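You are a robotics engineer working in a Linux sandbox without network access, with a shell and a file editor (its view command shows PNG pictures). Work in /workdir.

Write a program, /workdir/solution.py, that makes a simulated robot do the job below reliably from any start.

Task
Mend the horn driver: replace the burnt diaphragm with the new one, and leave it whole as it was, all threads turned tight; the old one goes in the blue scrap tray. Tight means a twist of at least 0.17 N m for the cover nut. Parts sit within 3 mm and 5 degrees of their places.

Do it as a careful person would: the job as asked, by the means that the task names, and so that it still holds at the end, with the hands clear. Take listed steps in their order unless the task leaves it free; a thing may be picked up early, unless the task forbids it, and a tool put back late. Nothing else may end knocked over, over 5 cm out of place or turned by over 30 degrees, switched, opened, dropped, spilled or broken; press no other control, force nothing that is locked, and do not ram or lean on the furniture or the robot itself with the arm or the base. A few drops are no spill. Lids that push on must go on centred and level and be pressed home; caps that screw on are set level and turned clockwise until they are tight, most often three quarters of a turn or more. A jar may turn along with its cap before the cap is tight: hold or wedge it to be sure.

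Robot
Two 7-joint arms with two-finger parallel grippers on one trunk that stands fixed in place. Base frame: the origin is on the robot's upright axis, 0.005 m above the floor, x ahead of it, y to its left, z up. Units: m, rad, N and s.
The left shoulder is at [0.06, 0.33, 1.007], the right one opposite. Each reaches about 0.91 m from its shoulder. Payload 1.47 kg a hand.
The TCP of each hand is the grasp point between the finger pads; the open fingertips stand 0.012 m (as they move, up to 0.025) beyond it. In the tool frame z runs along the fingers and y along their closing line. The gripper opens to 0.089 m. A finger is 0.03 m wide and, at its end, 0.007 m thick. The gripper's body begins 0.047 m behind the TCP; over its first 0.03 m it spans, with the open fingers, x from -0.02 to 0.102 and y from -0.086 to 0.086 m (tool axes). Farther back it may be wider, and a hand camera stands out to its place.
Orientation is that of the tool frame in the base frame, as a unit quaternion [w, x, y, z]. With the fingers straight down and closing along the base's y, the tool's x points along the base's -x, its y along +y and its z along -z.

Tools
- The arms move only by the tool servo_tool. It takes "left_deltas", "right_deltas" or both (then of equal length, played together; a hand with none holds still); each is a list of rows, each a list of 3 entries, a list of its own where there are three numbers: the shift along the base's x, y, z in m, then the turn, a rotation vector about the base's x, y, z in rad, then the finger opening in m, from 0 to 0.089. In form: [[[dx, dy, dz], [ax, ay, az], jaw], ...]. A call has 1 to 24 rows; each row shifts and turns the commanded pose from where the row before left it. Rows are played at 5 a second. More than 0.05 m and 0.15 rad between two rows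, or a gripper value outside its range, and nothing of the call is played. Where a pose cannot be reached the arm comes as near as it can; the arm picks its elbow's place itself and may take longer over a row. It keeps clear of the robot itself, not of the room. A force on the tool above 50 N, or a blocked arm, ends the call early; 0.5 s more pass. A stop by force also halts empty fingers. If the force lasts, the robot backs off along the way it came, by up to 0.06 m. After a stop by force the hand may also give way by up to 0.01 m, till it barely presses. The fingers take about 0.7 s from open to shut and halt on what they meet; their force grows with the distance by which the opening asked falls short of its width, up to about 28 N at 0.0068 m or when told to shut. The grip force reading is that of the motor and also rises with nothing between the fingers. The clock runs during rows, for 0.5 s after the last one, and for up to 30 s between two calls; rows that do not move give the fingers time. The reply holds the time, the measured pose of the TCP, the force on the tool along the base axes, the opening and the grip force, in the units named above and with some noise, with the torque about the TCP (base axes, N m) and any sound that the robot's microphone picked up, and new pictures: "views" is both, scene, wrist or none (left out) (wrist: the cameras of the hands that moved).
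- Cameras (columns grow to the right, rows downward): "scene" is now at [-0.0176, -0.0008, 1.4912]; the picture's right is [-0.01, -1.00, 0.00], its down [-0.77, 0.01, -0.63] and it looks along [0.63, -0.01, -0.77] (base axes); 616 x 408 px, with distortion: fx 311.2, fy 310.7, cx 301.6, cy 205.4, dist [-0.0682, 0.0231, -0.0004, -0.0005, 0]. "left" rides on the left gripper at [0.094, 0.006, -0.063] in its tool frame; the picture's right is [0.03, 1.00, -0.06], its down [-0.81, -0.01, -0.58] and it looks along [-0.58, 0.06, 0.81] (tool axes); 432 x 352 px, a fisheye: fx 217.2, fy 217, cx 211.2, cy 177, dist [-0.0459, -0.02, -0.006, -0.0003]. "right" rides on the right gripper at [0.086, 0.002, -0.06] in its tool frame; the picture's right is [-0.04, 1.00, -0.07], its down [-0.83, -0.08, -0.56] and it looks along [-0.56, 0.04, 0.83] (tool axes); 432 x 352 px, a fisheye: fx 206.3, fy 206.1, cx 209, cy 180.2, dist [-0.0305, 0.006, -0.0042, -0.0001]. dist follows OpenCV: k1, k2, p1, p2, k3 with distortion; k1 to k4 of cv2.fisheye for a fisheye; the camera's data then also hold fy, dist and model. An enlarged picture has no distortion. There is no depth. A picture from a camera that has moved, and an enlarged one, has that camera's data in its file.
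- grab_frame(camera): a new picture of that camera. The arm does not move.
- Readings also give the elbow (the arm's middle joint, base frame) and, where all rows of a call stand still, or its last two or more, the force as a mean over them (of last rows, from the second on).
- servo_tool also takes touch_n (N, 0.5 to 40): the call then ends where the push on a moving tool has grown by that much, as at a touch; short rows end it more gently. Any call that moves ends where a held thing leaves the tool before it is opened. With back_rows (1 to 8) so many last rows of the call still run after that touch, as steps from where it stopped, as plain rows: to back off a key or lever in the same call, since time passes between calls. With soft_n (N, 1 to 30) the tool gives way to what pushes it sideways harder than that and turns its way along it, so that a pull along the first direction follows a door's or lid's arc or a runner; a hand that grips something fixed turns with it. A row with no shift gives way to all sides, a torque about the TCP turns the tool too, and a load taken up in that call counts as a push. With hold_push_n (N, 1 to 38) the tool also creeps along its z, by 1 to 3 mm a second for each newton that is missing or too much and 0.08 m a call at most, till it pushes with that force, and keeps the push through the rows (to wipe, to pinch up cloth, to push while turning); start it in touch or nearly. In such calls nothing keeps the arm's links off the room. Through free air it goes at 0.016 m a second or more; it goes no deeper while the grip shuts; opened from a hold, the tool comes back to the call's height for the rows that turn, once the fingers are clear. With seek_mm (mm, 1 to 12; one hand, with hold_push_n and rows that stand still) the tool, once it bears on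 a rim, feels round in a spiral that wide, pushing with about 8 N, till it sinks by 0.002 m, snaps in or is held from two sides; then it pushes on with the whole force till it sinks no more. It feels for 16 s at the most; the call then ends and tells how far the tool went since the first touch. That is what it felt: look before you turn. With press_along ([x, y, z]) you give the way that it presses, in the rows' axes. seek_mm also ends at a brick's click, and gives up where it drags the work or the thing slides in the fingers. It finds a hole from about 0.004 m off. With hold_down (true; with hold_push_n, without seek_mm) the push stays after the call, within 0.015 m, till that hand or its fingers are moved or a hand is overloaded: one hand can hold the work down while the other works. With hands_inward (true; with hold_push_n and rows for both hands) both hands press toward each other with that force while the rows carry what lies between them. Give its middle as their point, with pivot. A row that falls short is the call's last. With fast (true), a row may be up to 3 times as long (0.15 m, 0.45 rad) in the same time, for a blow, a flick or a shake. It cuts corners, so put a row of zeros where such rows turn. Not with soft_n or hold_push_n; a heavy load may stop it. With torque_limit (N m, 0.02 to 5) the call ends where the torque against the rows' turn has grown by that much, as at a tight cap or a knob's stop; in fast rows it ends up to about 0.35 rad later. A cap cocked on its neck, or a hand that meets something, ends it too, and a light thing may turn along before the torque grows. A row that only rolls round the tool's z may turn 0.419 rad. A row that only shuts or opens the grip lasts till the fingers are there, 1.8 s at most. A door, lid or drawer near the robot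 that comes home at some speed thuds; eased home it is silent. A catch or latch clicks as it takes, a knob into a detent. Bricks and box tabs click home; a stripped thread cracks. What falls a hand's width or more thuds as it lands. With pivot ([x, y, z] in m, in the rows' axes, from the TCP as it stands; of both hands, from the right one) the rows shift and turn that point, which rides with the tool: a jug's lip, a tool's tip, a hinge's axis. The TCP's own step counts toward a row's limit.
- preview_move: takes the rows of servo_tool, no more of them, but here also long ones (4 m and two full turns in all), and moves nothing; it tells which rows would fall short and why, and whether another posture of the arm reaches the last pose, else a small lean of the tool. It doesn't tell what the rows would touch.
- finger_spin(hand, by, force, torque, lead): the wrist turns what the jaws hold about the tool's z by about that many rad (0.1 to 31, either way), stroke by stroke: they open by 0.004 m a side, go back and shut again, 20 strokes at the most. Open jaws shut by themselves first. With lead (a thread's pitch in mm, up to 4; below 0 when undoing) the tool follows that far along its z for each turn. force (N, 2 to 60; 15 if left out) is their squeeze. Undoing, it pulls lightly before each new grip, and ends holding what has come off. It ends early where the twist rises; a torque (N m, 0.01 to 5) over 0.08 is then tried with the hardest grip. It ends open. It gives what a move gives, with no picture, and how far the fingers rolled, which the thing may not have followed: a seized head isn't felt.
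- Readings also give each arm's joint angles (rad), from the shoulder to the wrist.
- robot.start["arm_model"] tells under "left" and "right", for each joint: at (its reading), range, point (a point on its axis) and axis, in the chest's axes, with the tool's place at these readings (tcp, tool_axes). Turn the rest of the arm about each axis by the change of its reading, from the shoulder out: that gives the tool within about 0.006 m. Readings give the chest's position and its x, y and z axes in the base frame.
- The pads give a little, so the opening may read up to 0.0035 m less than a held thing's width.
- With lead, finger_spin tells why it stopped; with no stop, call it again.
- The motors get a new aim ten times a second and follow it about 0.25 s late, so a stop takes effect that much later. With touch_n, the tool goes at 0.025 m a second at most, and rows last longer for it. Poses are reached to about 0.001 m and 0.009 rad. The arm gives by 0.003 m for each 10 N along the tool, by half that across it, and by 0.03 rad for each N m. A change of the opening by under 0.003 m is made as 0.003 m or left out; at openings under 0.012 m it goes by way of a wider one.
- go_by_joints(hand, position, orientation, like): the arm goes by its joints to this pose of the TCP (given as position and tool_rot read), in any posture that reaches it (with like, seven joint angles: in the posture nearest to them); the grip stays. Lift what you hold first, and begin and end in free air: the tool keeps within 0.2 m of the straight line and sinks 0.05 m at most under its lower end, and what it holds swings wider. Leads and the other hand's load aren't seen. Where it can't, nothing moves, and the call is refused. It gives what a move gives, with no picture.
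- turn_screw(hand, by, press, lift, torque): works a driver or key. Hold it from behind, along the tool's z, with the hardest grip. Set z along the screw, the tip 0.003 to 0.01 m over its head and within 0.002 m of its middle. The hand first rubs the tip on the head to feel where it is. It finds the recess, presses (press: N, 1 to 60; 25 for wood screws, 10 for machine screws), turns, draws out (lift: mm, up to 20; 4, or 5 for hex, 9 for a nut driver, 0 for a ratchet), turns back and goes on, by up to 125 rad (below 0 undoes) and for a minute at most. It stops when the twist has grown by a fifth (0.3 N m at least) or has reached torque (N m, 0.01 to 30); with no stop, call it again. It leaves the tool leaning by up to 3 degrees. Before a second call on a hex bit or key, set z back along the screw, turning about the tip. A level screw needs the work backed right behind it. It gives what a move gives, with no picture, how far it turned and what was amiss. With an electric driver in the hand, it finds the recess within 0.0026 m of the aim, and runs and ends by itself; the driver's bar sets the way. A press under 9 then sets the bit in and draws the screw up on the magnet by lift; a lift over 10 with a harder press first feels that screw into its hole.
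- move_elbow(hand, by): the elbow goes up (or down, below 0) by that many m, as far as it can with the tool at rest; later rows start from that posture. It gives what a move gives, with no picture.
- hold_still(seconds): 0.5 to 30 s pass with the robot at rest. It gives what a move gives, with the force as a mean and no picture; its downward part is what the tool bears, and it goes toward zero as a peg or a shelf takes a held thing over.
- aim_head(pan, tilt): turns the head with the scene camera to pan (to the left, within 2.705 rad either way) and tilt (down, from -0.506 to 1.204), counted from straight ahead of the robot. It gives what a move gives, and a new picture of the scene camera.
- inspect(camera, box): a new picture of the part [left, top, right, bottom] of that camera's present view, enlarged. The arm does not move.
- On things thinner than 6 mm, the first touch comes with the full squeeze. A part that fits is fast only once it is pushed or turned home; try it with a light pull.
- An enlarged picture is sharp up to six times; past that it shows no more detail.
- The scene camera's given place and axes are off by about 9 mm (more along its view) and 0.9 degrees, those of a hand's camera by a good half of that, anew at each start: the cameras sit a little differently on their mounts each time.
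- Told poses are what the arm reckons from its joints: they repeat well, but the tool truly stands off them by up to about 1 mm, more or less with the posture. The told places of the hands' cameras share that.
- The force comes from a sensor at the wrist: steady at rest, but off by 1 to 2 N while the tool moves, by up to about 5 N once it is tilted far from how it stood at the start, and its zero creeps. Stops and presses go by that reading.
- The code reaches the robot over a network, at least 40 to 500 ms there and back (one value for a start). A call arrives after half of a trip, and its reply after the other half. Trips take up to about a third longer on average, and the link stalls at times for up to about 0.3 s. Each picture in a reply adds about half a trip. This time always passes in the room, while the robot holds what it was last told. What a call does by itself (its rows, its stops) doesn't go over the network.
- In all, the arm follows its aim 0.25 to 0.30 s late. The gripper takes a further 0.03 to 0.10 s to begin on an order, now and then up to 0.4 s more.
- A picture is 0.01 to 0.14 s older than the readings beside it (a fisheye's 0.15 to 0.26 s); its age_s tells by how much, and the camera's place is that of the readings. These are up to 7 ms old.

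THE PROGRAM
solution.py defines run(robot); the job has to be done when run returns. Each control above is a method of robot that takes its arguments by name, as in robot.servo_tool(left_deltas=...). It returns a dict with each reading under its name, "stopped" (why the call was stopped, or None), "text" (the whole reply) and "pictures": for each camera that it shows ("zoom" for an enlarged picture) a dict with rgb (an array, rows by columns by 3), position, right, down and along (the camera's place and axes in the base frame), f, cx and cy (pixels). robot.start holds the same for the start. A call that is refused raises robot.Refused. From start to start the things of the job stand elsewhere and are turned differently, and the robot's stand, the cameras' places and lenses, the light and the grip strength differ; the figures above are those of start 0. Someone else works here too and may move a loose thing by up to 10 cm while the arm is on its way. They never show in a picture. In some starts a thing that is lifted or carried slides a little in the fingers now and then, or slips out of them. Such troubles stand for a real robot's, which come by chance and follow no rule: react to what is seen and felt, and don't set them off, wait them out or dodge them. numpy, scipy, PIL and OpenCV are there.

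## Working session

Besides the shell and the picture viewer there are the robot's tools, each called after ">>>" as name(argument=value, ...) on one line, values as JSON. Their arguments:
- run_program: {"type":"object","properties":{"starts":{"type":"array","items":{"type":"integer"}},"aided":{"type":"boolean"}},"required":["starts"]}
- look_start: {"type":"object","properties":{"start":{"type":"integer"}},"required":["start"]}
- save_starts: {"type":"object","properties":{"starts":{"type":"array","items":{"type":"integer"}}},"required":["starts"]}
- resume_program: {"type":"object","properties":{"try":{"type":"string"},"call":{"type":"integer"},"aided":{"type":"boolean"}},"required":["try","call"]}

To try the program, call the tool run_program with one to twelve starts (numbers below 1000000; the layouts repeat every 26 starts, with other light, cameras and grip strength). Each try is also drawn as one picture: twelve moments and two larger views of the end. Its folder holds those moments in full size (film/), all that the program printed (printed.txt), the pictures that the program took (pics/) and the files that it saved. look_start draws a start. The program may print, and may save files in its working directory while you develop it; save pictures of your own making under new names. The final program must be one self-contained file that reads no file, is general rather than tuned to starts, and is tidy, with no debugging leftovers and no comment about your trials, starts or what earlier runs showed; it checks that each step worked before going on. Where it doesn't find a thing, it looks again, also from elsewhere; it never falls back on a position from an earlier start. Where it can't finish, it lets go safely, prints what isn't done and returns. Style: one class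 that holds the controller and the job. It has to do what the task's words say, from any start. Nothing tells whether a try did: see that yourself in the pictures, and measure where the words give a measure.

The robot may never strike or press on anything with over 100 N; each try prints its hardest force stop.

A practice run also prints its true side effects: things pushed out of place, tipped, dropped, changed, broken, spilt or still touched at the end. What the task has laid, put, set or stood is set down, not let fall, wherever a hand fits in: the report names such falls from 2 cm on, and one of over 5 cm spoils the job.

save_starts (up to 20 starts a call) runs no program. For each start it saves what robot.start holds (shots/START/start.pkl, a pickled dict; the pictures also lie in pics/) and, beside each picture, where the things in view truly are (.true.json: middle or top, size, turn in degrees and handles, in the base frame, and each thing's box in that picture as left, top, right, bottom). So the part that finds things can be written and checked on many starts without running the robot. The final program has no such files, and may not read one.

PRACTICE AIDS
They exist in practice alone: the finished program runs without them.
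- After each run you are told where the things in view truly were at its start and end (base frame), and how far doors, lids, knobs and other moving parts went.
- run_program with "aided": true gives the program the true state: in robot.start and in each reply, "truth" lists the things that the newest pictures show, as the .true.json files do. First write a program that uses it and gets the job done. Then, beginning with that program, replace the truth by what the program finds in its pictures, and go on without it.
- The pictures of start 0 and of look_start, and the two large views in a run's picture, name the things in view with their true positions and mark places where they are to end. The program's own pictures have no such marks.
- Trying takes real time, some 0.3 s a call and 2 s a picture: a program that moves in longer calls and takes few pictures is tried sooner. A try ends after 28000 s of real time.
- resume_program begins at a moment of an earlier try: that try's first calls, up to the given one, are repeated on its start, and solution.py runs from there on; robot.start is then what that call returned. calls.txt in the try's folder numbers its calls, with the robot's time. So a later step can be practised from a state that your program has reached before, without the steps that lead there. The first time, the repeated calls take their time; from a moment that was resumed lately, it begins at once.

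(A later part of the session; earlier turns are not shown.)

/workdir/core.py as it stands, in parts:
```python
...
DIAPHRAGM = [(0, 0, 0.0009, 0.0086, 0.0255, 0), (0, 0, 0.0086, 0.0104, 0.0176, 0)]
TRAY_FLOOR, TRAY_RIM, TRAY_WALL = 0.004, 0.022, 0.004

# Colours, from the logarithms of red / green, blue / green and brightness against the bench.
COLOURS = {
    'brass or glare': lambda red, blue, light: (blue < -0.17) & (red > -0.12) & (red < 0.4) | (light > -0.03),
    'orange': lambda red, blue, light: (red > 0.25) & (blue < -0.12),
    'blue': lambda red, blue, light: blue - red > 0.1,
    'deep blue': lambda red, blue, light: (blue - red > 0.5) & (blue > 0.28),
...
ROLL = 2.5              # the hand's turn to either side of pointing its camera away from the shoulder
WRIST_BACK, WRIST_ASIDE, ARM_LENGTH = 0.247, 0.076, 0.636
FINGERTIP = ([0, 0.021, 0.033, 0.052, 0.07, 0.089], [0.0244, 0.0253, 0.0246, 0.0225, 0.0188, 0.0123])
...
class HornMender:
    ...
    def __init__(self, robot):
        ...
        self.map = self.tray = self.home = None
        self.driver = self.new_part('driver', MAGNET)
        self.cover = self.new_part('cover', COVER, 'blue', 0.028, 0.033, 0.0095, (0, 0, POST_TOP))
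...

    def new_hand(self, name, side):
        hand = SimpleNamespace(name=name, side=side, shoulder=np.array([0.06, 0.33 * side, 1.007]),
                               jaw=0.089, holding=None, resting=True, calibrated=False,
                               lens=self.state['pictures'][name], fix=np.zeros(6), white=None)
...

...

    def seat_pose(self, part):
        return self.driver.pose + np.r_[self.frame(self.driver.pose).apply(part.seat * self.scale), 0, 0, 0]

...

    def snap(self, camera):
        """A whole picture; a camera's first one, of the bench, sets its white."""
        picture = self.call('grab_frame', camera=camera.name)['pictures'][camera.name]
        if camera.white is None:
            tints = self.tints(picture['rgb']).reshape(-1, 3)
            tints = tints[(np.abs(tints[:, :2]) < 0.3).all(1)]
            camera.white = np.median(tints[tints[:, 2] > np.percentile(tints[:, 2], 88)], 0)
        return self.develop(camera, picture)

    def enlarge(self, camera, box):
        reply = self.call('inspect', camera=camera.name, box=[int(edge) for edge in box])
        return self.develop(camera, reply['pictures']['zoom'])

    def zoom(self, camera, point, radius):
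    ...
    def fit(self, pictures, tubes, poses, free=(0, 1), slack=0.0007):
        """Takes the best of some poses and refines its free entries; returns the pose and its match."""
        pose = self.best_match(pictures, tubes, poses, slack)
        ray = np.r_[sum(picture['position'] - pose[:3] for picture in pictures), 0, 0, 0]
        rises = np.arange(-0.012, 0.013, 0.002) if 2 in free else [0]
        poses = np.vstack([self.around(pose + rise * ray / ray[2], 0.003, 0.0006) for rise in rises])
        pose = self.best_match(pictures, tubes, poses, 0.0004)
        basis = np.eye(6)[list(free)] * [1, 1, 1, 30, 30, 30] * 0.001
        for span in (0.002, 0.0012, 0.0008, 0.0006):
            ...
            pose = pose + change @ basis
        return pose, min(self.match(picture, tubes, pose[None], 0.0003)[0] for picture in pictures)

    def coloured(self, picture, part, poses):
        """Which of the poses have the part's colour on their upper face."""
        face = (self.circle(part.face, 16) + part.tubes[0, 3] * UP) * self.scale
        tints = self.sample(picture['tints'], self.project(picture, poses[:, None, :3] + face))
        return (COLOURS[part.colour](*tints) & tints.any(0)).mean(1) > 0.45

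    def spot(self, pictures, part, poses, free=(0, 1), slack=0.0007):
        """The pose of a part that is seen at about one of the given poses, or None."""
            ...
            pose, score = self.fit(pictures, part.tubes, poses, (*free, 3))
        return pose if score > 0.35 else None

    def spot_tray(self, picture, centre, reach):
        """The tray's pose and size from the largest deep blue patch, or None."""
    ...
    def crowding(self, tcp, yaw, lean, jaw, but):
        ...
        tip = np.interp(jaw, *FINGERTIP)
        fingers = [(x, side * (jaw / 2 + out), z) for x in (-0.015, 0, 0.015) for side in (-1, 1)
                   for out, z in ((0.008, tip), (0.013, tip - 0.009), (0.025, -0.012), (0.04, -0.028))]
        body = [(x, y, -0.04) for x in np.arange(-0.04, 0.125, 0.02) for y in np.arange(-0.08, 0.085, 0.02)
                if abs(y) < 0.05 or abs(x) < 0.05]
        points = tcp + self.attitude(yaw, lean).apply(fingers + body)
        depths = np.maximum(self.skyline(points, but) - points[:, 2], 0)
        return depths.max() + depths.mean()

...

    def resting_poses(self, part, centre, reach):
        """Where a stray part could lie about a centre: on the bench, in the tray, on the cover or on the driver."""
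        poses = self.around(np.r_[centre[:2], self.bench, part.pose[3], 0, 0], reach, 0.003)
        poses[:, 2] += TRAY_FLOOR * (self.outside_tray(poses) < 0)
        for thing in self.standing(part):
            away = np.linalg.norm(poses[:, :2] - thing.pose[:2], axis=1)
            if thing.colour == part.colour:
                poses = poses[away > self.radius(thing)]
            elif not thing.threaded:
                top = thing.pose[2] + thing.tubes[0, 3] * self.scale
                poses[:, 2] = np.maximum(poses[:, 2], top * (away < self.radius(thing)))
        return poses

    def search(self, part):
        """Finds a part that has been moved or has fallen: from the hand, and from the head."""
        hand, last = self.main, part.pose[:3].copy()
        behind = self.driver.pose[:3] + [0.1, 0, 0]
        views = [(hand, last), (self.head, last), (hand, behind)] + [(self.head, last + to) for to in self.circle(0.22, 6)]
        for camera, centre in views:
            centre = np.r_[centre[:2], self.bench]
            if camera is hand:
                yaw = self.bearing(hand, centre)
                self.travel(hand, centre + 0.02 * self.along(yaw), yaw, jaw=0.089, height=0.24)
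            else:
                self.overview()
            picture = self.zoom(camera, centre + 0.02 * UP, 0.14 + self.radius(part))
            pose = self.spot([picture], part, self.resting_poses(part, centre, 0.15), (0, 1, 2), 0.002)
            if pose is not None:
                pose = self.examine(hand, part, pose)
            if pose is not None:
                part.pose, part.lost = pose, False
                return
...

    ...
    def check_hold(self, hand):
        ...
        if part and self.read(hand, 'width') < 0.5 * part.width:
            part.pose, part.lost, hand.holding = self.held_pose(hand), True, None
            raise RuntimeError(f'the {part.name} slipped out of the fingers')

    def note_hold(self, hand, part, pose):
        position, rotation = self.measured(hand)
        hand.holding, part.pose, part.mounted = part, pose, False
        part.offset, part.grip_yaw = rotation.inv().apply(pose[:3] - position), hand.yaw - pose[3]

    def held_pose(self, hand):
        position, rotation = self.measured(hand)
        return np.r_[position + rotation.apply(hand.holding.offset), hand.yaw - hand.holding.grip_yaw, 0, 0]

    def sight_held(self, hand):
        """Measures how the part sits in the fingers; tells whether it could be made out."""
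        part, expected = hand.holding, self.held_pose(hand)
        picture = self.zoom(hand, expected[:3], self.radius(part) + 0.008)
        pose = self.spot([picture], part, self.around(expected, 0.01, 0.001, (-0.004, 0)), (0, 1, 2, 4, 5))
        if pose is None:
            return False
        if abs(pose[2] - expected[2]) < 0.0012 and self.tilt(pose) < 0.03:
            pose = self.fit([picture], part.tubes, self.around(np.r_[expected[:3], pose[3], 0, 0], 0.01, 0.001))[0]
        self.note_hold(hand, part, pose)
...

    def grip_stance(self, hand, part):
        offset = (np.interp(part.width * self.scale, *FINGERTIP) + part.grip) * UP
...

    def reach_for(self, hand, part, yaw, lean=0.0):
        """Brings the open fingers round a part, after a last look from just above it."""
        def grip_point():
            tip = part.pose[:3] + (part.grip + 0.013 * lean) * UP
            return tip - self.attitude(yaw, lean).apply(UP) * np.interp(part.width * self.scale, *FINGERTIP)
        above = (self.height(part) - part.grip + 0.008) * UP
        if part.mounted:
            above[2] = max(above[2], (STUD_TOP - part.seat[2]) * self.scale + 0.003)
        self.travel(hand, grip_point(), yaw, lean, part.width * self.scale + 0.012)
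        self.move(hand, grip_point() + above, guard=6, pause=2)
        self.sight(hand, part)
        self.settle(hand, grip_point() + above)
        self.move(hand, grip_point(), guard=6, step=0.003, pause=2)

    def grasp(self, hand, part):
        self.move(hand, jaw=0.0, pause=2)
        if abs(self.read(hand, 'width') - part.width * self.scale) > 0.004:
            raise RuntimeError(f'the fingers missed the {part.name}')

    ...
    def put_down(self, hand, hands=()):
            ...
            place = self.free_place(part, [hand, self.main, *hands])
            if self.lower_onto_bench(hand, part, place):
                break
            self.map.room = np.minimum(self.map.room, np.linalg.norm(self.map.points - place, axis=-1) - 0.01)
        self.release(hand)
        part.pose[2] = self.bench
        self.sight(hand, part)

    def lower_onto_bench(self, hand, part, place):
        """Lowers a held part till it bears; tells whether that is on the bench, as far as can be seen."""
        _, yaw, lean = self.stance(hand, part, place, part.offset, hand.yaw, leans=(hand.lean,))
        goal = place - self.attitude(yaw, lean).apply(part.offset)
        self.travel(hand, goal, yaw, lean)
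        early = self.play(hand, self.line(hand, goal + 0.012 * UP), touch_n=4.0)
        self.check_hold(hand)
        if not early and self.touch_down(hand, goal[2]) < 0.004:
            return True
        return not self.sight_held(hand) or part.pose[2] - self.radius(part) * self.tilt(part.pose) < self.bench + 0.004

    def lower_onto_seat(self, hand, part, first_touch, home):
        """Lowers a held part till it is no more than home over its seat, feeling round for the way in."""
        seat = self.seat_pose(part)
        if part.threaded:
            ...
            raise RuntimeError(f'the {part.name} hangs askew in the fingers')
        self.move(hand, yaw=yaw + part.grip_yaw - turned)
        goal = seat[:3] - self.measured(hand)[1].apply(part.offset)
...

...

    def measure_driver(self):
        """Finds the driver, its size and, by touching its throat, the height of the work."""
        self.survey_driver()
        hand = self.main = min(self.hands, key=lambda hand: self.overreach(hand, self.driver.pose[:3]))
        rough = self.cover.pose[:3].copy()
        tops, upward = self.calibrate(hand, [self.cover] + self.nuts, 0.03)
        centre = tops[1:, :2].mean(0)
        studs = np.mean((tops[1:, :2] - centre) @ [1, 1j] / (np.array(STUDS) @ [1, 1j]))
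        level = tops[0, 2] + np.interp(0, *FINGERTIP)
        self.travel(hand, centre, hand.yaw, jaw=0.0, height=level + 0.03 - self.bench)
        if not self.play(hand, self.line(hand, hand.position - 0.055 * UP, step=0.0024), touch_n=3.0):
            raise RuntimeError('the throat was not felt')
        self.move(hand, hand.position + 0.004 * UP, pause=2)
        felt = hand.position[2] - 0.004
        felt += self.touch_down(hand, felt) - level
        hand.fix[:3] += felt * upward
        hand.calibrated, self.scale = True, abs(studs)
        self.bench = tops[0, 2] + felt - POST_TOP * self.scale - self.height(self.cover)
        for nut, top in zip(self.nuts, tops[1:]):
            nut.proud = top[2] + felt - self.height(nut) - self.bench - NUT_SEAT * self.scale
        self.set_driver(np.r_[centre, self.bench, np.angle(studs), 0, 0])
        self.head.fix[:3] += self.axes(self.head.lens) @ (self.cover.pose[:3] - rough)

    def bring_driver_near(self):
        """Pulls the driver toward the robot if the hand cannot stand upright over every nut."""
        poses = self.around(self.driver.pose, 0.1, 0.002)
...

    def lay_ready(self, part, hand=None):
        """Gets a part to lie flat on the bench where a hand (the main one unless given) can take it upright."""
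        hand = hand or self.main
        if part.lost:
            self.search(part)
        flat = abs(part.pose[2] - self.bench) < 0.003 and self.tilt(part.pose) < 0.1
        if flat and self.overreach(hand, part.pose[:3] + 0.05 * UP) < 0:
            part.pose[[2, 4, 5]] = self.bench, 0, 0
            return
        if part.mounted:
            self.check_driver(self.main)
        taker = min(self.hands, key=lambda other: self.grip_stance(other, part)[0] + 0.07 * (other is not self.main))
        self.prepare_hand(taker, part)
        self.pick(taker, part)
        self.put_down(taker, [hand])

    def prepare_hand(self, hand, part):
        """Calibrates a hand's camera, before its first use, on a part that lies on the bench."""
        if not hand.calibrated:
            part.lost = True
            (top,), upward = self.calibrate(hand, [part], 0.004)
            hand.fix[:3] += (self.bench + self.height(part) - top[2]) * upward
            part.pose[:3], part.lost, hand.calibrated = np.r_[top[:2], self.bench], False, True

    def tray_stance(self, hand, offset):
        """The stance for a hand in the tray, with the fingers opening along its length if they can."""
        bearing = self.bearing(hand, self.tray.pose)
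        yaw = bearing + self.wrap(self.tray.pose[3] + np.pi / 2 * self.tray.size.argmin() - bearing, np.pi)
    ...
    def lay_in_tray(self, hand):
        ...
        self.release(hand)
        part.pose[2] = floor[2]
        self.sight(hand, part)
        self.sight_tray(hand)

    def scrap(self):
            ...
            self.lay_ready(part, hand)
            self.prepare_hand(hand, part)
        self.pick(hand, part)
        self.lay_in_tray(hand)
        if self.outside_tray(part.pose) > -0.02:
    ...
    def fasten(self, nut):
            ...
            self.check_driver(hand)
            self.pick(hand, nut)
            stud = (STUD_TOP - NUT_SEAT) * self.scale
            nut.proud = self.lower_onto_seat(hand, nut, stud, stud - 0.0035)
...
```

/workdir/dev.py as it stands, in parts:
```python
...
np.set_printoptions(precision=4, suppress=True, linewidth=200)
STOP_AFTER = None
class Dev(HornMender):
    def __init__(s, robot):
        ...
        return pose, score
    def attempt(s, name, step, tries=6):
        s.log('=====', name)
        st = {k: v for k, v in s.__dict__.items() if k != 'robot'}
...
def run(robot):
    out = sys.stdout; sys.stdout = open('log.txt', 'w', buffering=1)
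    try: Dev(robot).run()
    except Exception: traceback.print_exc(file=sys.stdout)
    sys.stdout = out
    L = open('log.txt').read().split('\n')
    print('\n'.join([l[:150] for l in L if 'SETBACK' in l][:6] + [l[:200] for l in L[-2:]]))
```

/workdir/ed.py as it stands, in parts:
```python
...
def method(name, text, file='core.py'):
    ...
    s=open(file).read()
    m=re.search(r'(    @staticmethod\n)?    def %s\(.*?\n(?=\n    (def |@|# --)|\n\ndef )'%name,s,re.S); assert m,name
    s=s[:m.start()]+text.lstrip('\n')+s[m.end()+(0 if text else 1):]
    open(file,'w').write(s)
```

```bash
cd /workdir && cat > p8.py <<'EOF'
from ed import *
edit("| (light > -0.03),", "| (light > 0.05),",
"TRAY_FLOOR, TRAY_RIM, TRAY_WALL = 0.004, 0.022, 0.004\n",
"""TRAY_FLOOR, TRAY_RIM, TRAY_WALL = 0.004, 0.022, 0.004

# How a fallen part can lie: tilt about x, tilt about y, rise of its middle.
LEVEL = [(0, 0, 0)]
TOPPLED = [(np.pi, 0, -0.005)] + [(np.pi / 2 * np.cos(a), np.pi / 2 * np.sin(a), 0) for a in np.arange(0, 6.2, 0.35)]
SLANTED = [(x / 10, y / 10, 0) for x in range(-6, 7) for y in range(-6, 7) if np.hypot(x, y) < 6.5]
""",
"WRIST_BACK, WRIST_ASIDE, ARM_LENGTH", "LEANS = np.arange(-7, 21) / 20      # within these the hand's body stays clear of the bench\nWRIST_BACK, WRIST_ASIDE, ARM_LENGTH",
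"LEAD = ", "FINGER_SIDE = 0.015\nLEAD = ")
method('new_part', '''
    @staticmethod
    def new_part(name, tubes, colour=None, face=0.0, width=0.0, grip=0.0, seat=(0, 0, 0)):
        """face: a radius that shows the colour; grip: the fingertips' height over the foot."""
        gripped = min(tubes, key=lambda tube: abs(2 * tube[4] - width))
        return SimpleNamespace(name=name, tubes=np.array(tubes), colour=colour, face=face, width=width, grip=grip,
                               waist=np.mean(gripped[2:4]), seat=np.array(seat), threaded=tubes is NUT,
                               pose=None, mounted=False, proud=0.0, lost=False, offset=None, hold=None, grip_yaw=0.0)
''')
edit('''    def seat_pose(self, part):''', '''    def middle(self, part, poses):
        """The middle of the tube by which a part is gripped."""
        return poses[..., :3] + self.frame(poses).apply(part.waist * self.scale * UP)

    def lowest(self, part, pose):
        tubes, tilt = part.tubes * self.scale, self.tilt(pose)
        return pose[2] + np.min(tubes[:, 2:4] * np.cos(tilt) - tubes[:, 4:5] * abs(np.sin(tilt)))

    def tipped(self, part, poses, postures):
        """Every pose in every posture, tipped about the part's middle."""
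        groups = []
        for *tilt, rise in postures:
            groups.append(poses + np.r_[0, 0, 0, 0, tilt])
            groups[-1][:, :3] += self.middle(part, poses) - self.middle(part, groups[-1]) + rise * UP
        return np.vstack(groups)

    def seat_pose(self, part):''')
method('snap', '''
    def snap(self, camera):
        """A whole picture; the bench in a camera's first one sets its white."""
        picture = self.call('grab_frame', camera=camera.name)['pictures'][camera.name]
        if camera.white is None:
            points = self.bench_poses()[:, :3]
            points = points[(points - picture['position']) @ picture['along'] > 0.15]
            tints = self.sample(self.tints(picture['rgb']), self.project(picture, points)).T
            tints = tints[(np.abs(tints[:, :2]) < 0.3).all(1) & tints.any(1)]
            camera.white = np.median(tints[tints[:, 2] >= np.percentile(tints[:, 2], 80)], 0)
            camera.white[2] = min(camera.white[2], np.log(240))
        return self.develop(camera, picture)
''')
edit("pose[None], 0.0003)[0]", "pose[None], 0.0005)[0]")
method('coloured', '''
    def coloured(self, picture, part, poses):
        """Which of the poses have the part's colour on their upper face."""
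        face = (self.circle(part.face, 16) + (part.tubes[0, 3] - part.waist) * UP) * self.scale
        tints = self.sample(picture['tints'], self.project(picture, self.middle(part, poses)[:, None] + face))
        return (COLOURS[part.colour](*tints) & tints.any(0)).mean(1) > 0.45
''')
edit('''        fingers = [(x, side * (jaw / 2 + out), z) for x in (-0.015, 0, 0.015) for side in (-1, 1)
''', '''        fingers = [(x, side * (jaw / 2 + out), z) for x in (-FINGER_SIDE, 0, FINGER_SIDE) for side in (-1, 1)
''', '''        points = tcp + self.attitude(yaw, lean).apply(fingers + body)
''', '''        wrist = [(-0.05, y, z) for y in (-0.04, 0, 0.04) for z in np.arange(-0.2, -0.07, 0.02)]
        points = tcp + self.attitude(yaw, lean).apply(fingers + body + wrist)
''')
method('stance', '''
    def stance(self, hand, part, point, offset, yaw, count=24, leans=(0.0,), effort=lambda yaw, lean: 0.3 * abs(lean)):
        """The cost, yaw and lean that best bring an offset (tool axes) to a point.

        The yaws tried are count even steps round from the given one."""
        choices = []
        for turn in self.wrap(2 * np.pi / count * np.arange(count)):
            roll = self.wrap(yaw + turn - self.bearing(hand, point))
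            for lean in leans:
                if abs(roll) < (ROLL + 0.1 if lean < 0.52 else 1.0):
                    heading = self.bearing(hand, point) + roll
                    tcp = point - self.attitude(heading, lean).apply(offset) + FINGER_SIDE * abs(np.sin(lean)) * UP
                    cost = (50 * max(0, self.overreach(hand, tcp + 0.025 * UP, heading, lean))
                            + 10 * self.crowding(tcp, heading, lean, part.width * self.scale + 0.01, part)
                            + effort(heading, lean) + 0.006 * abs(turn) + 0.001 * roll ** 2)
                    choices.append((cost, heading, lean))
        return min(choices)
''')
method('examine', '''
    def stray_poses(self, picture, part, poses, decoys=()):
        """The ways in which a part can lie at these level poses, except in line with a like part or a decoy."""
        sights = self.middle(part, poses) - picture['position']
        sights /= np.linalg.norm(sights, axis=1, keepdims=True)
        twins = [other.pose for other in self.standing(part) if other.colour == part.colour]
        clear = np.ones(len(poses), bool)
        for decoy in [*twins, *decoys]:
            aside = np.cross(sights, self.middle(part, decoy) - picture['position'])
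            clear &= np.linalg.norm(aside, axis=1) > 0.016
        return self.tipped(part, poses[clear], LEVEL + TOPPLED if part.threaded else LEVEL)

    def examine(self, hand, part, middle):
        """The whole pose of a part that lies about there, or None; the two views face the driver."""
        pictures, bearing, away = [], self.bearing(hand, middle), middle - self.driver.pose[:3]
        side = bearing + np.clip(self.wrap(np.arctan2(away[1], away[0]) - bearing), 0.9 - ROLL, ROLL - 0.9)
        for yaw in (side + 0.9, side - 0.9):
            self.travel(hand, middle + 0.02 * self.along(yaw), yaw, jaw=0.089, height=TRAVEL + 0.01)
            pictures.append(self.zoom(hand, middle - part.waist * UP, self.radius(part) + 0.035))
        level = np.r_[middle - part.waist * UP, part.pose[3], 0, 0]
        poses = self.stray_poses(pictures[-1], part, self.around(level, 0.026, 0.002, np.arange(-0.024, 0.025, 0.004)))
        poses = poses[self.coloured(pictures[-1], part, poses)]
        if not len(poses):
            return None
        poses = self.around(self.best_match(pictures, part.tubes, poses, 0.0014), 0.006, 0.002, (-0.005, 0, 0.005))
        return self.spot(pictures, part, self.tipped(part, poses, SLANTED), (0, 1, 2, 4, 5), 0.0014)
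''')
method('resting_poses', '''
    def resting_poses(self, part, centre, reach):
        """Where a stray part could lie about a centre: on the bench, in the tray, on the cover or on the driver."""
        poses = self.around(np.r_[centre[:2], self.bench, part.pose[3], 0, 0], reach, 0.003)
        poses[:, 2] += TRAY_FLOOR * (self.outside_tray(poses) < 0)
        for thing in self.standing(part):
            if not thing.threaded:
                over = np.linalg.norm(poses[:, :2] - thing.pose[:2], axis=1) < self.radius(thing)
                poses[:, 2] = np.maximum(poses[:, 2], over * (thing.pose[2] + thing.tubes[0, 3] * self.scale))
        return poses

    def look_about(self, centre, radius):
        """Pictures of the bench with their centres: first about a point, then behind the driver and farther off."""
        def from_hand(point):
            yaw = self.bearing(self.main, point)
            self.travel(self.main, point + 0.02 * self.along(yaw), yaw, jaw=0.089, height=0.24)
            return self.zoom(self.main, point + 0.02 * UP, radius), point

        def from_head(point):
            self.overview()
            return self.zoom(self.head, point + 0.02 * UP, radius), point

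        yield from_hand(centre)
        yield from_head(centre)
        yield from_hand(self.driver.pose[:3] + [0.1, 0, 0])
        yield from map(from_head, centre + self.circle(0.22, 6))
''')
method('search', '''
    def search(self, part):
        """Finds a part that has been moved or has fallen."""
        for picture, centre in self.look_about(np.r_[part.pose[:2], self.bench], 0.14 + self.radius(part)):
            tried = []
            while len(tried) < 2:
                poses = self.stray_poses(picture, part, self.resting_poses(part, centre, 0.15), tried)
                tried.append(self.spot([picture], part, poses, slack=0.002))
                if tried[-1] is None:
                    break
                pose = self.examine(self.main, part, self.middle(part, tried[-1]))
                if pose is not None:
                    if abs(pose[2] - self.bench) < 0.003 and self.tilt(pose) < 0.13:
                        pose[[2, 4, 5]] = self.bench, 0, 0
                    part.pose, part.lost = pose, False
                    return
        raise RuntimeError(f'the {part.name} was not found')
''')
method('note_hold', '''
    def note_hold(self, hand, part, pose):
        position, rotation = self.measured(hand)
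        hand.holding, part.pose, part.mounted, part.grip_yaw = part, pose, False, hand.yaw - pose[3]
        part.offset, part.hold = rotation.inv().apply(pose[:3] - position), rotation.inv() * self.frame(pose)
''')
method('held_pose', '''
    def held_pose(self, hand):
        position, rotation = self.measured(hand)
        return self.pose_of(position + rotation.apply(hand.holding.offset), rotation * hand.holding.hold)

    @staticmethod
    def levelling(hold):
        """The lean that best levels a part held in this way, and the tilt that then remains."""
        x, _, z = hold.apply(UP)
        tilts = np.arccos(np.clip(x * np.sin(LEANS) - z * np.cos(LEANS), -1, 1))
        best = np.argmin(tilts + 0.3 * np.abs(LEANS))
        return LEANS[best], tilts[best]
''')
method('grip_stance', '''
    def grip_stance(self, hand, part, upright=False):
        """How best to take a part; one that lies tilted is taken so that the hand can level it."""
        def righting(yaw, lean):
            second, tilt = self.levelling(self.attitude(yaw, lean).inv() * self.frame(part.pose))
            return 0.05 * tilt + 0.01 * abs(lean) + 0.015 * abs(second)

        tip = np.interp(part.width * self.scale, *FINGERTIP) * UP
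        choose = partial(self.stance, hand, part, self.grip_point(part, 0.0, 0.0) - tip, tip)
        if self.tilt(part.pose) > 0.13:
            return choose(np.arctan2(-part.pose[4], part.pose[5]), leans=LEANS, effort=righting)
        if part is self.cover or part.mounted:
            return choose(part.pose[3] + part.grip_yaw, 6)
        return choose(hand.yaw, leans=(0.0,) if upright else (0.0, 0.1, 0.2, 0.3, 0.4))

    def grip_point(self, part, yaw, lean):
        """The TCP's place for a grip; leaning fingers take the part toward their lower corner."""
        tip = self.middle(part, part.pose) + np.clip(0.035 * lean, 0, 0.01) * self.along(yaw)
        tip[2] = max(tip[2] - part.waist * self.scale + part.grip,
                     self.lowest(part, part.pose) + 0.0009 + 1.1 * FINGER_SIDE * abs(np.sin(lean)))
        return tip - self.attitude(yaw, lean).apply(UP) * np.interp(part.width * self.scale, *FINGERTIP)
''')
method('reach_for', '''
    def reach_for(self, hand, part, yaw, lean=0.0):
        """Brings the open fingers round a part, after a last look from just above it."""
        grip_point = partial(self.grip_point, part, yaw, lean)
        above = (self.height(part) - part.grip + 0.008) * UP
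        if part.mounted:
            above[2] = max(above[2], (STUD_TOP - part.seat[2]) * self.scale + 0.003)
        self.travel(hand, grip_point(), yaw, lean, part.width * self.scale + 0.012)
        self.move(hand, grip_point() + above, guard=6, pause=2)
        self.sight(hand, part)
        self.settle(hand, grip_point() + above)
        self.move(hand, grip_point(), guard=6, step=0.003, pause=2)
''')
edit("part.width * self.scale) > 0.004:\n            raise RuntimeError(f'the fingers missed the", "part.width * self.scale) > 0.007:\n            raise RuntimeError(f'the fingers missed the")
method('pick', '''
    def pick(self, hand, part, upright=False):
        if part.threaded and part.mounted:
            self.unscrew(hand, part)
        else:
            self.reach_for(hand, part, *self.grip_stance(hand, part, upright)[1:])
            self.grasp(hand, part)
        self.note_hold(hand, part, part.pose)
        self.move(hand, hand.position + 0.025 * UP, guard=14)
''')
edit('''        self.release(hand)
        part.pose[2] = self.bench
''', '''        self.release(hand)
        part.pose[[2, 4, 5]] = self.bench, 0, 0
''','''        part.pose[2] = floor[2]
''', '''        part.pose[[2, 4, 5]] = floor[2], 0, 0
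''')
method('lower_onto_bench', '''
    def lower_onto_bench(self, hand, part, place):
        """Lowers a held part, as level as it can, till it bears; tells whether that is on the bench."""
        _, yaw, lean = self.stance(hand, part, place, part.offset, hand.yaw, leans=self.levelling(part.hold)[:1])
        hanging = self.pose_of(self.attitude(yaw, lean).apply(part.offset), self.attitude(yaw, lean) * part.hold)
        corner = np.interp(part.width, *FINGERTIP) * np.cos(lean) + FINGER_SIDE * abs(np.sin(lean))
        goal = place - np.r_[hanging[:2], min(hanging[2], self.lowest(part, hanging), -corner)]
        self.travel(hand, goal, yaw, lean)
        early = self.play(hand, self.line(hand, goal + 0.012 * UP), touch_n=4.0)
        self.check_hold(hand)
        if not early and self.touch_down(hand, goal[2]) < 0.004:
            return True
        return not self.sight_held(hand) or self.lowest(part, part.pose) < self.bench + 0.004
''')
edit("self.move(hand, yaw=yaw + part.grip_yaw - turned)", "self.move(hand, yaw=yaw + self.wrap(part.grip_yaw - turned))")
method('lay_ready', '''
    def lay_ready(self, part, hand=None):
        """Gets a part to lie flat on the bench where a hand (the main one unless given) can take it upright."""
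        hand = hand or self.main
        if part.lost:
            self.search(part)
        tilt = self.tilt(part.pose)
        if part.pose[2] == self.bench and not tilt and self.overreach(hand, part.pose[:3] + 0.05 * UP) < 0:
            return
        if part.mounted:
            self.check_driver(self.main)
        taker = min(self.hands, key=lambda other: self.grip_stance(other, part)[0] + 0.07 * (other is not self.main))
        self.prepare_hand(taker, part)
        self.pick(taker, part)
        self.put_down(taker, [hand])
        if tilt > 1:
            self.search(part)
            if self.tilt(part.pose):
                raise RuntimeError(f'the {part.name} is not upright yet')
''')
edit('''            self.prepare_hand(hand, part)
        self.pick(hand, part)
''', '''            self.prepare_hand(hand, part)
        self.pick(hand, part, upright=True)
''', '''        self.pick(hand, part)
        self.lower_onto_seat(''', '''        self.pick(hand, part, upright=True)
        self.lower_onto_seat(''', '''            self.pick(hand, nut)
''', '''            self.pick(hand, nut, upright=True)
''', 'tries=6', 'tries=8')
method('calibrate', '''
    def sight_marks(self, hand, marks, middle):
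        """A picture, and the middles of some parts in it (NaN if unseen); the first one is about there."""
        first = marks[0].pose + np.r_[middle - self.middle(marks[0], marks[0].pose), 0, 0, 0]
        picture = self.zoom(hand, first[:3], self.radius(marks[0]) + 0.03)
        poses = self.around(first, 0.05, 0.002, np.arange(-0.024, 0.025, 0.008))
        seen = [self.spot([picture], marks[0], poses, (0, 1, 2), 0.0014)]
        for mark in marks[1:] if seen[0] is not None else ():
            seat = seen[0] + np.r_[self.frame(seen[0]).apply(mark.seat - marks[0].seat) * self.scale, 0, 0, 0]
            seen.append(self.spot([picture], mark, self.around(seat, 0.012, 0.001), (0, 1, 2)))
        middles = np.full((len(marks), 3), np.nan)
        for index, pose in enumerate(seen):
            if pose is not None:
                middles[index] = self.middle(marks[index], pose)
        return picture, middles

    def calibrate(self, hand, marks, doubt, size=0.0):
        """Finds how a hand's camera truly sits, and the middles of some parts, by seeing them from all round.

        doubt tells how far off their known places may be. A size, if given, also tells their distance.
        A shift of camera and parts together along the vertical stays open."""
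        guess, rim = np.array([self.middle(mark, mark.pose) for mark in marks]), self.circle(size, 3)[:, None]
        x, views = np.r_[hand.fix, guess.ravel()], []

        def angles(x):
            return np.array([(self.project(self.corrected(raw, x[:6]), x[6:].reshape(-1, 3) + rim) - pixels) / raw['f']
                             for raw, pixels in views])

        def misses(x):
            return np.r_[np.nan_to_num(angles(x)).ravel() / 0.0017,
                         x[:3] / 0.004, x[3:6] / 0.01, (x[6:] - guess.ravel()) / doubt]

        for roll, height in ((2.0, 0.16), (2.0, 0.075), (0.0, 0.075), (-2.0, 0.075), (-2.0, 0.16)):
            self.travel(hand, x[6:9], self.bearing(hand, x[6:9]) + roll * hand.side, jaw=0.089,
                        height=max(x[8] - self.bench, 0.06) + height)
            if hand.white is None:
                self.snap(hand)
            picture, middles = self.sight_marks(hand, marks, x[6:9])
            views.append((picture['raw'], self.project(picture, middles + rim)))
            x = least_squares(misses, x, loss='soft_l1', x_scale='jac').x
        x = least_squares(misses, x, loss='cauchy', f_scale=2.0, x_scale='jac').x
        if (np.abs(angles(x)).max(axis=(1, 3)) < 0.007).sum(0).min() < len(views) - 1:
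            raise RuntimeError(f'the views of the {marks[0].name} do not agree')
        hand.fix = x[:6]
        return x[6:].reshape(-1, 3), self.axes(picture['raw']) @ UP
''')
method('prepare_hand', '''
    def prepare_hand(self, hand, part):
        """Calibrates a hand's camera, before its first use, on a loose part."""
        if not hand.calibrated:
            part.lost = True
            (middle,), upward = self.calibrate(hand, [part], 0.004, self.radius(part))
            error = middle - self.middle(part, part.pose)
            hand.fix[:3] -= error[2] * upward
            part.pose[:2] += error[:2]
            part.lost, hand.calibrated = False, True
''')
method('measure_driver', '''
    def measure_driver(self):
        """Finds the driver, its size and, by touching its throat, the height of the work."""
        self.survey_driver()
        hand = self.main = min(self.hands, key=lambda hand: self.overreach(hand, self.driver.pose[:3]))
        rough, marks = self.cover.pose[:3].copy(), [self.cover] + self.nuts
        middles, upward = self.calibrate(hand, marks, 0.03)
        tops = middles + [(self.height(mark) - mark.waist) * UP for mark in marks]
        centre = tops[1:, :2].mean(0)
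        studs = np.mean((tops[1:, :2] - centre) @ [1, 1j] / (np.array(STUDS) @ [1, 1j]))
        level = tops[0, 2] + np.interp(0, *FINGERTIP)
        self.travel(hand, centre, hand.yaw, jaw=0.0, height=level + 0.03 - self.bench)
        if not self.play(hand, self.line(hand, hand.position - 0.055 * UP, step=0.0024), touch_n=3.0):
            raise RuntimeError('the throat was not felt')
        self.move(hand, hand.position + 0.004 * UP, pause=2)
        felt = hand.position[2] - 0.004
        felt += self.touch_down(hand, felt) - level
        hand.fix[:3] += felt * upward
        hand.calibrated, self.scale = True, abs(studs)
        self.bench = tops[0, 2] + felt - POST_TOP * self.scale - self.height(self.cover)
        for nut, top in zip(self.nuts, tops[1:]):
            nut.proud = top[2] + felt - self.height(nut) - self.bench - NUT_SEAT * self.scale
        self.set_driver(np.r_[centre, self.bench, np.angle(studs), 0, 0])
        self.head.fix[:3] += self.axes(self.head.lens) @ (self.cover.pose[:3] - rough)
''')
EOF
python3 p8.py; cat > t.py <<'EOF'
from off import *
import time
def up(m):
    ref=core.HornMender.new_part
    for p in m.parts:
        src={'nut':core.NUT,'cov':core.COVER,'spa':core.RING}.get(p.name[:3],core.DIAPHRAGM); q=ref(p.name,src,width=p.width)
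        p.tubes=q.tubes; p.waist=q.waist
        if p.colour=='brass': p.colour='brass or glare'
    return m
m=up(state('runs/017_start1/s0358.pkl')); nut=m.nuts[1]; nut.lost=True; ims=[]
for n in (72,74):
    d=load('runs/017_start1/f%03d.pkl'%n); p=d['pics'][0]; tried=[]
    for k in range(2):
        t=time.time(); poses=m.stray_poses(p,nut,m.resting_poses(nut,nut.pose,0.15),tried); g=m.spot([p],nut,poses,slack=0.002); tried.append(g)
        print(n,len(poses),m.coloured(p,nut,poses).sum(),g, g is not None and m.match(p,nut.tubes,g[None],0.0005),time.time()-t)
pics=pickle.load(open('runs/021_start1/side.pkl','rb')); it=iter(pics); m.travel=lambda *a,**k:0; m.zoom=lambda *a:next(it)
for k in (0,2):
    t=time.time(); q=m.examine(m.main,nut,np.array([0.64,0.415,0.76])); print(q,time.time()-t,[m.match(p,nut.tubes,q[None],0.0005) for p in pics[k:k+2]])
nut.pose=q; nut.lost=False; t=time.time(); print(m.grip_stance(m.main,nut),time.time()-t)
EOF
python3 t.py
```

```text
72 200660 3478 [ 0.7025  0.3402  0.8188 -0.0131  0.      0.    ] [0.6013] 1.8411600589752197
72 198680 2056 None False 1.7124722003936768
74 201880 1269 [ 0.6472  0.4058  0.7522 -0.0131  0.      0.    ] [0.5165] 1.853255033493042
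74 199320 426 None False 1.6128268241882324Traceback (most recent call last):
  File "/workdir/t.py", line 18, in <module>
    t=time.time(); q=m.examine(m.main,nut,np.array([0.64,0.415,0.76])); print(q,time.time()-t,[m.match(p,nut.tubes,q[None],0.0005) for p in pics[k:k+2]])
                                                                                                                   ~^^^^^^
TypeError: 'NoneType' object is not subscriptable
```

```bash
cd /workdir && python3 - <<'EOF'
s=open('t.py').read()
s=s.replace("ims=[]\n","""ims=[]
f0=m.fit
def fit(pics,tubes,*a,**k):
    q,s=f0(pics,tubes,*a,**k); print('   fit',q,s)
    for k in range(len(pics)):
        im=overlay(dict(scale=m.scale,pics=pics,pose=q,tubes=tubes,who='',score=s),k=k); u=m.project(pics[k],m.middle(nut,q)).astype(int); r=int(0.025*pics[k]['f']/np.linalg.norm(q[:3]-pics[k]['position']))
        ims.append(im[max(u[1]-r,0):u[1]+r,max(u[0]-r,0):u[0]+r])
    mont(ims,cols=4,size=300)
    return q,s
m.fit=fit
""").replace(",[m.match(p,nut.tubes,q[None],0.0005) for p in pics[k:k+2]]","")
open('t.py','w').write(s)
EOF
python3 t.py 2>&1 | head -20
```

```text
   fit [ 0.7025  0.3402  0.8188 -0.0131  0.      0.    ] 0.6012802826753993
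72 200660 3478 [ 0.7025  0.3402  0.8188 -0.0131  0.      0.    ] [0.6013] 1.8719465732574463
   fit [ 0.6517  0.4264  0.7626 -0.0131  1.5708  0.    ] 0.33720740152600465
72 198680 2056 None False 1.7145421504974365
   fit [ 0.6472  0.4058  0.7522 -0.0131  0.      0.    ] 0.5165135799538518
74 201880 1269 [ 0.6472  0.4058  0.7522 -0.0131  0.      0.    ] [0.5165] 1.8399004936218262
   fit [ 0.6991  0.3188  0.8293 -0.0131 -1.471  -0.551 ] 0.34256617282016355
74 199320 426 None False 1.6453845500946045
   fit [ 0.6497  0.4094  0.7717 -0.0131  2.7937  1.6076] 0.28392431607764107
None 3.1545543670654297
   fit [ 0.6478  0.4096  0.7502 -0.0131 -0.1039  0.0861] 0.24243588253680812
None 2.9023101329803467
Traceback (most recent call last):
  File "/workdir/t.py", line 28, in <module>
    nut.pose=q; nut.lost=False; t=time.time(); print(m.grip_stance(m.main,nut),time.time()-t)
                                                     ~~~~~~~~~~~~~^^^^^^^^^^^^
  File "/workdir/core.py", line 869, in grip_stance
    choose = partial(self.stance, hand, part, self.grip_point(part, 0.0, 0.0) - tip, tip)
                                              ~~~~~~~~~~~~~~~^^^^^^^^^^^^^^^^
  File "/workdir/core.py", line 878, in grip_point
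```

View /workdir/m.png

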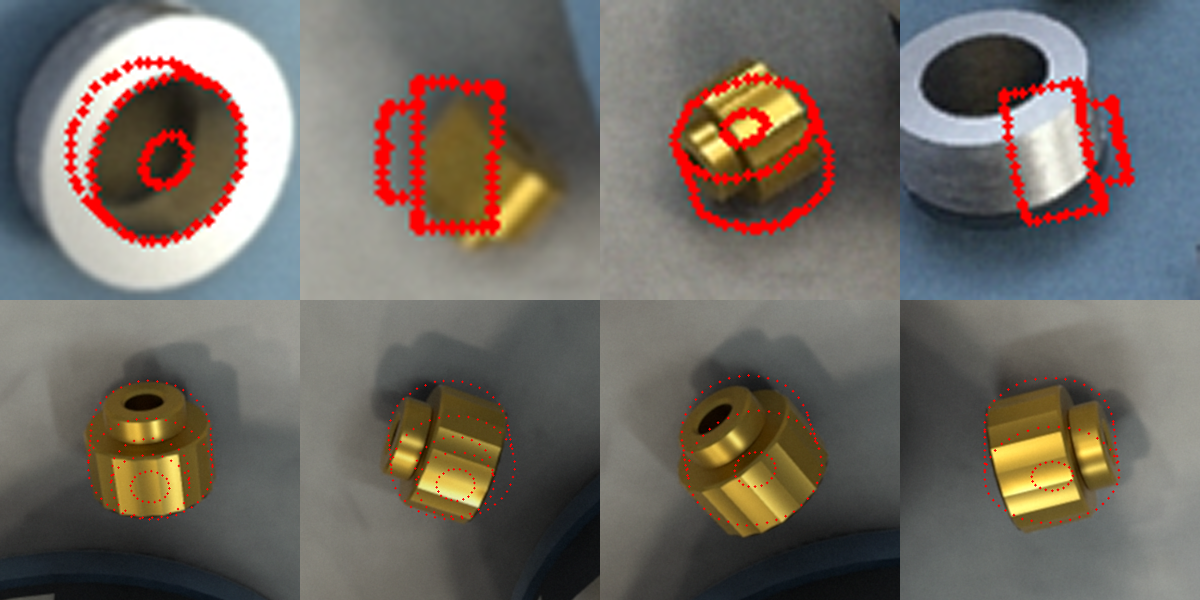

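```bash
cd /workdir && cat > p9.py <<'EOF'
from ed import *
method('best_match', '''
    def best_matches(self, pictures, tubes, poses, slack):
        """The best of the poses in each attitude, in order of merit."""
        poses = poses[np.argsort(-sum(self.match(picture, tubes, poses, slack) for picture in pictures))]
        return poses[np.sort(np.unique(poses[:, 3:], axis=0, return_index=True)[1])]
''')
edit('''        pose = self.best_match(pictures, tubes, poses, slack)
        ray = np.r_[sum(picture['position'] - pose[:3] for picture in pictures), 0, 0, 0]
''','''        poses = self.best_matches(pictures, tubes, poses, slack)[:20]
        ray = np.r_[sum(picture['position'] - poses[0, :3] for picture in pictures), 0, 0, 0]
''','''0.003, 0.0006) for rise in rises])
        pose = self.best_match(pictures, tubes, poses, 0.0004)
''','''0.003, 0.0006) for pose in poses for rise in rises])
        pose = self.best_matches(pictures, tubes, poses, 0.0004)[0]
''','''        if not len(poses):
            return None
        poses = self.around(self.best_match(pictures, part.tubes, poses, 0.0014), 0.006, 0.002, (-0.005, 0, 0.005))
        return self.spot(pictures, part, self.tipped(part, poses, SLANTED), (0, 1, 2, 4, 5), 0.0014)
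''','''        if len(poses) and not part.threaded:
            level = self.best_matches(pictures, part.tubes, poses, 0.0014)[0]
            poses = self.tipped(part, self.around(level, 0.006, 0.002, (-0.005, 0, 0.005)), SLANTED)
        return self.spot(pictures, part, poses, (0, 1, 2, 4, 5), 0.001)
''')
EOF
python3 p9.py; python3 t.py 2>&1 | head -20
```

```text
   fit [ 0.7025  0.3402  0.8188 -0.0131  0.      0.    ] 0.6012802826753993
72 200660 3478 [ 0.7025  0.3402  0.8188 -0.0131  0.      0.    ] [0.6013] 1.9105477333068848
   fit [ 0.6514  0.4136  0.7522 -0.0131  0.      0.    ] 0.5219715827834369
72 198680 2056 [ 0.6514  0.4136  0.7522 -0.0131  0.      0.    ] [0.522] 1.7695984840393066
   fit [ 0.6472  0.4058  0.7522 -0.0131  0.      0.    ] 0.5165135799538518
74 201880 1269 [ 0.6472  0.4058  0.7522 -0.0131  0.      0.    ] [0.5165] 1.8828651905059814
   fit [ 0.762   0.3699  0.7626 -0.0131  1.4756  0.5386] 0.3849692514117945
74 199320 426 [ 0.762   0.3699  0.7626 -0.0131  1.4756  0.5386] [0.385] 1.682480812072754
   fit [ 0.641   0.4161  0.7623 -0.0131  0.9107  1.2843] 0.40204042599053436
[ 0.641   0.4161  0.7623 -0.0131  0.9107  1.2843] 3.30142879486084
   fit [ 0.641   0.4162  0.7623 -0.0131  0.9602  1.2392] 0.4134549340552263
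[ 0.641   0.4162  0.7623 -0.0131  0.9602  1.2392] 3.2276148796081543
(np.float64(0.05901301651644259), np.float64(-0.6592274690879014), np.float64(0.25)) 0.20496034622192383
```

View /workdir/m.png

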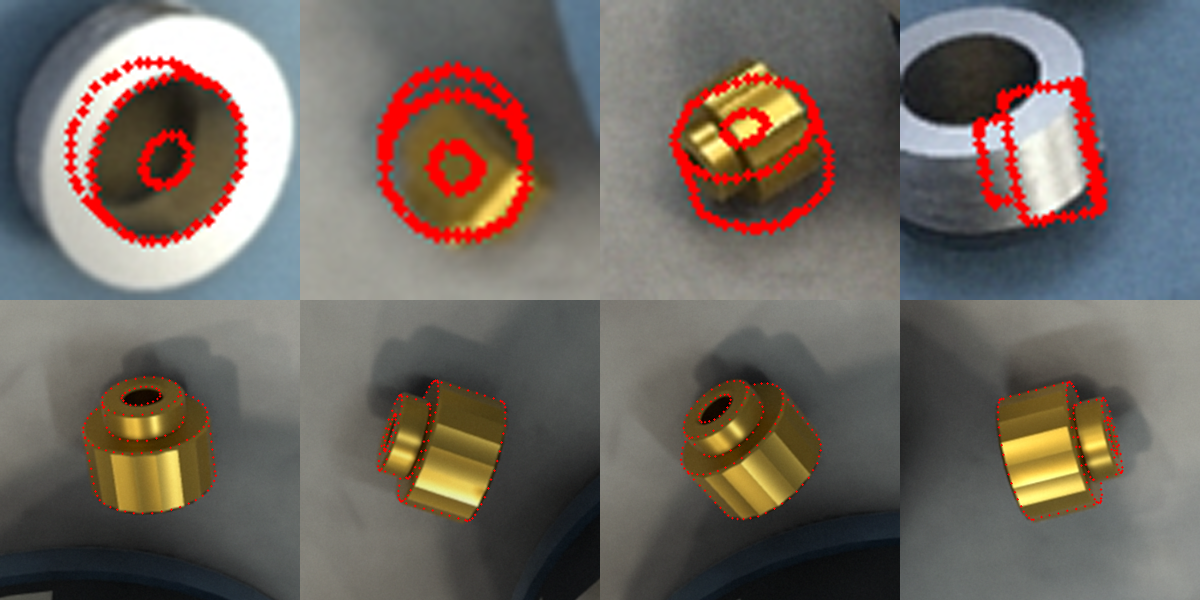

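```bash
cd /workdir && cat > p10.py <<'EOF'
from ed import *
edit("return pose, min(self.match(picture, tubes, pose[None], 0.0005)[0] for picture in pictures)",
     "return pose, np.mean([self.match(picture, tubes, pose[None], 0.0005) for picture in pictures])",
     "return pose if score > 0.35 else None\n\n    def spot_tray", "return pose if score > (0.3 if 1 < self.tilt(pose) < 2 else 0.35) else None\n\n    def spot_tray")
edit("STOP_AFTER = None\n", "STOP_AFTER = None; RESUME = None; DROP = 0; DROP_PARTS = ''\n",
"""    def attempt(s, name, step, tries=6):
""", """    def play(s, hand, path, **options):
        who = [f.name for f in traceback.extract_stack()]
        if DROP and hand.holding and s.drops < 1 and 'touch_down' not in who and 'settle' not in who and 'release' not in who and (not DROP_PARTS or hand.holding.name[:3] in DROP_PARTS):
            hit = np.flatnonzero(s.rng.random(len(path)) < DROP)
            if len(hit):
                s.drops += 1; k = hit[0]; w = min(0.089, hand.holding.width + 0.008)
                path = [p.copy() for p in (path + path[-1:] * 2)[:k + 3]]
                for p in path[k:]: p[5] = w
                path += [np.r_[path[-1][:5], w], np.r_[path[-1][:5] + [0, 0, 0.03, 0, 0], w]]
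                s.log('SETBACK TEST DROP', hand.holding.name, path[k][:3] - s.driver.pose[:3])
                super().play(hand, path); s.state[hand.name + '_width'] = 0.0
                return None
        return super().play(hand, path, **options)
    def plan(s):
        steps = super().plan()
        while RESUME and not steps[0][0].startswith(RESUME[1]): steps.pop(0)
        return steps
    def attempt(s, name, step, tries=8):
        s.drops = 0; s.rng = np.random.default_rng(int(1e5 * s.bench) + s.ncall)
""",
"    try: Dev(robot).run()\n", """    try:
        if RESUME:
            s = object.__new__(Dev); s.__dict__.update(pickle.load(open('/workdir/runs/' + RESUME[0], 'rb'))); s.robot = robot; s.state.update(robot.start); s.ncall = s.nfit = 0
            for p in s.parts:
                q = s.new_part(p.name, {'nut': NUT, 'cov': COVER, 'spa': RING}.get(p.name[:3], DIAPHRAGM), width=p.width); p.tubes = q.tubes; p.waist = q.waist
                if p.colour == 'brass': p.colour = 'brass or glare'
            exec(RESUME[2]); s.run()
        else: Dev(robot).run()
""", "[:6] + [l[:200] for l in L[-2:]]", "[:12] + [l[:120] for l in L[-2:]]", "l[:150] for l in L if 'SETBACK' in l", "' '.join(l.replace('RuntimeError', '').replace('SETBACK', '').split())[:90] for l in L if 'SETBACK' in l and not (DROP and 'slipped' in l)", file='dev.py')
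EOF
python3 p10.py; cat core.py dev.py > solution.py; cat >> solution.py <<'EOF'
RESUME = ('017_start1/s0358.pkl', 'tighten nut 2', 's.follow_readings(s.main); s.main.lean = 0.0; s.main.jaw = 0.01; s.nuts[1].lost = True')
EOF
```

```text
(no output)
```

>>> resume_program(try="017_start1", call=371, aided=true)

```text
start 1: the program ran to its end; ended at 1228 s after 107 calls; force stops 0; side effects: none; picture: runs/022_start1/film.png
truly, at the start (base frame, m): horn driver magnet middle [0.718, 0.341, 0.791], turned -91.0 degrees; new diaphragm middle [0.756, 0.23, 0.76], turned 172.0 degrees; throat cover middle [0.717, 0.341, 0.825], turned -91.0 degrees; cover nut middle [0.77, 0.341, 0.827], turned -91.0 degrees; cover nut middle [0.692, 0.387, 0.827], turned -91.0 degrees; cover nut middle [0.691, 0.297, 0.827], turned 77.0 degrees; blue scrap tray top [0.78, 0.077, 0.757], turned -84.0 degrees
truly, at the end (base frame, m): horn driver magnet middle [0.703, 0.342, 0.791], turned -91.0 degrees; throat cover middle [0.704, 0.342, 0.825], turned -91.0 degrees; cover nut middle [0.755, 0.341, 0.827], turned 85.0 degrees; cover nut middle [0.647, 0.411, 0.762], turned 53.0 degrees; cover nut middle [0.681, 0.07, 0.761], turned 163.0 degrees; burnt diaphragm middle [0.78, 0.075, 0.764], turned -85.0 degrees; blue scrap tray top [0.78, 0.077, 0.757], turned -84.0 degrees
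truly, parts that move: supply power switch turns from -11 (shut) to 11 (open) degrees: -11 at the start, -11 to -11 on the way, -11 at the end; supply volts knob turns from -135 (shut) to 135 (open) degrees: -135 at the start, -135 to -135 on the way, -135 at the end
14 960.4 pick ('the nut 2 is not where it was')
26 994.9 pick ('the nut 2 is not where it was')
38 1029.6 pick ('the nut 2 is not where it was')
50 1064.0 pick ('the nut 2 is not where it was')
62 1098.4 pick ('the nut 2 is not where it was')
79 1150.9 pick ('the nut 2 is not where it was')
91 1185.1 pick ('the nut 2 is not where it was')
102 1217.7 pick ("stopped in row 3 (left hand): the force on the tool changed by as much a
Not done: tighten nut 2, tighten nut 3, put the driver back in its place, see that the burnt diaphragm is still in the t
```

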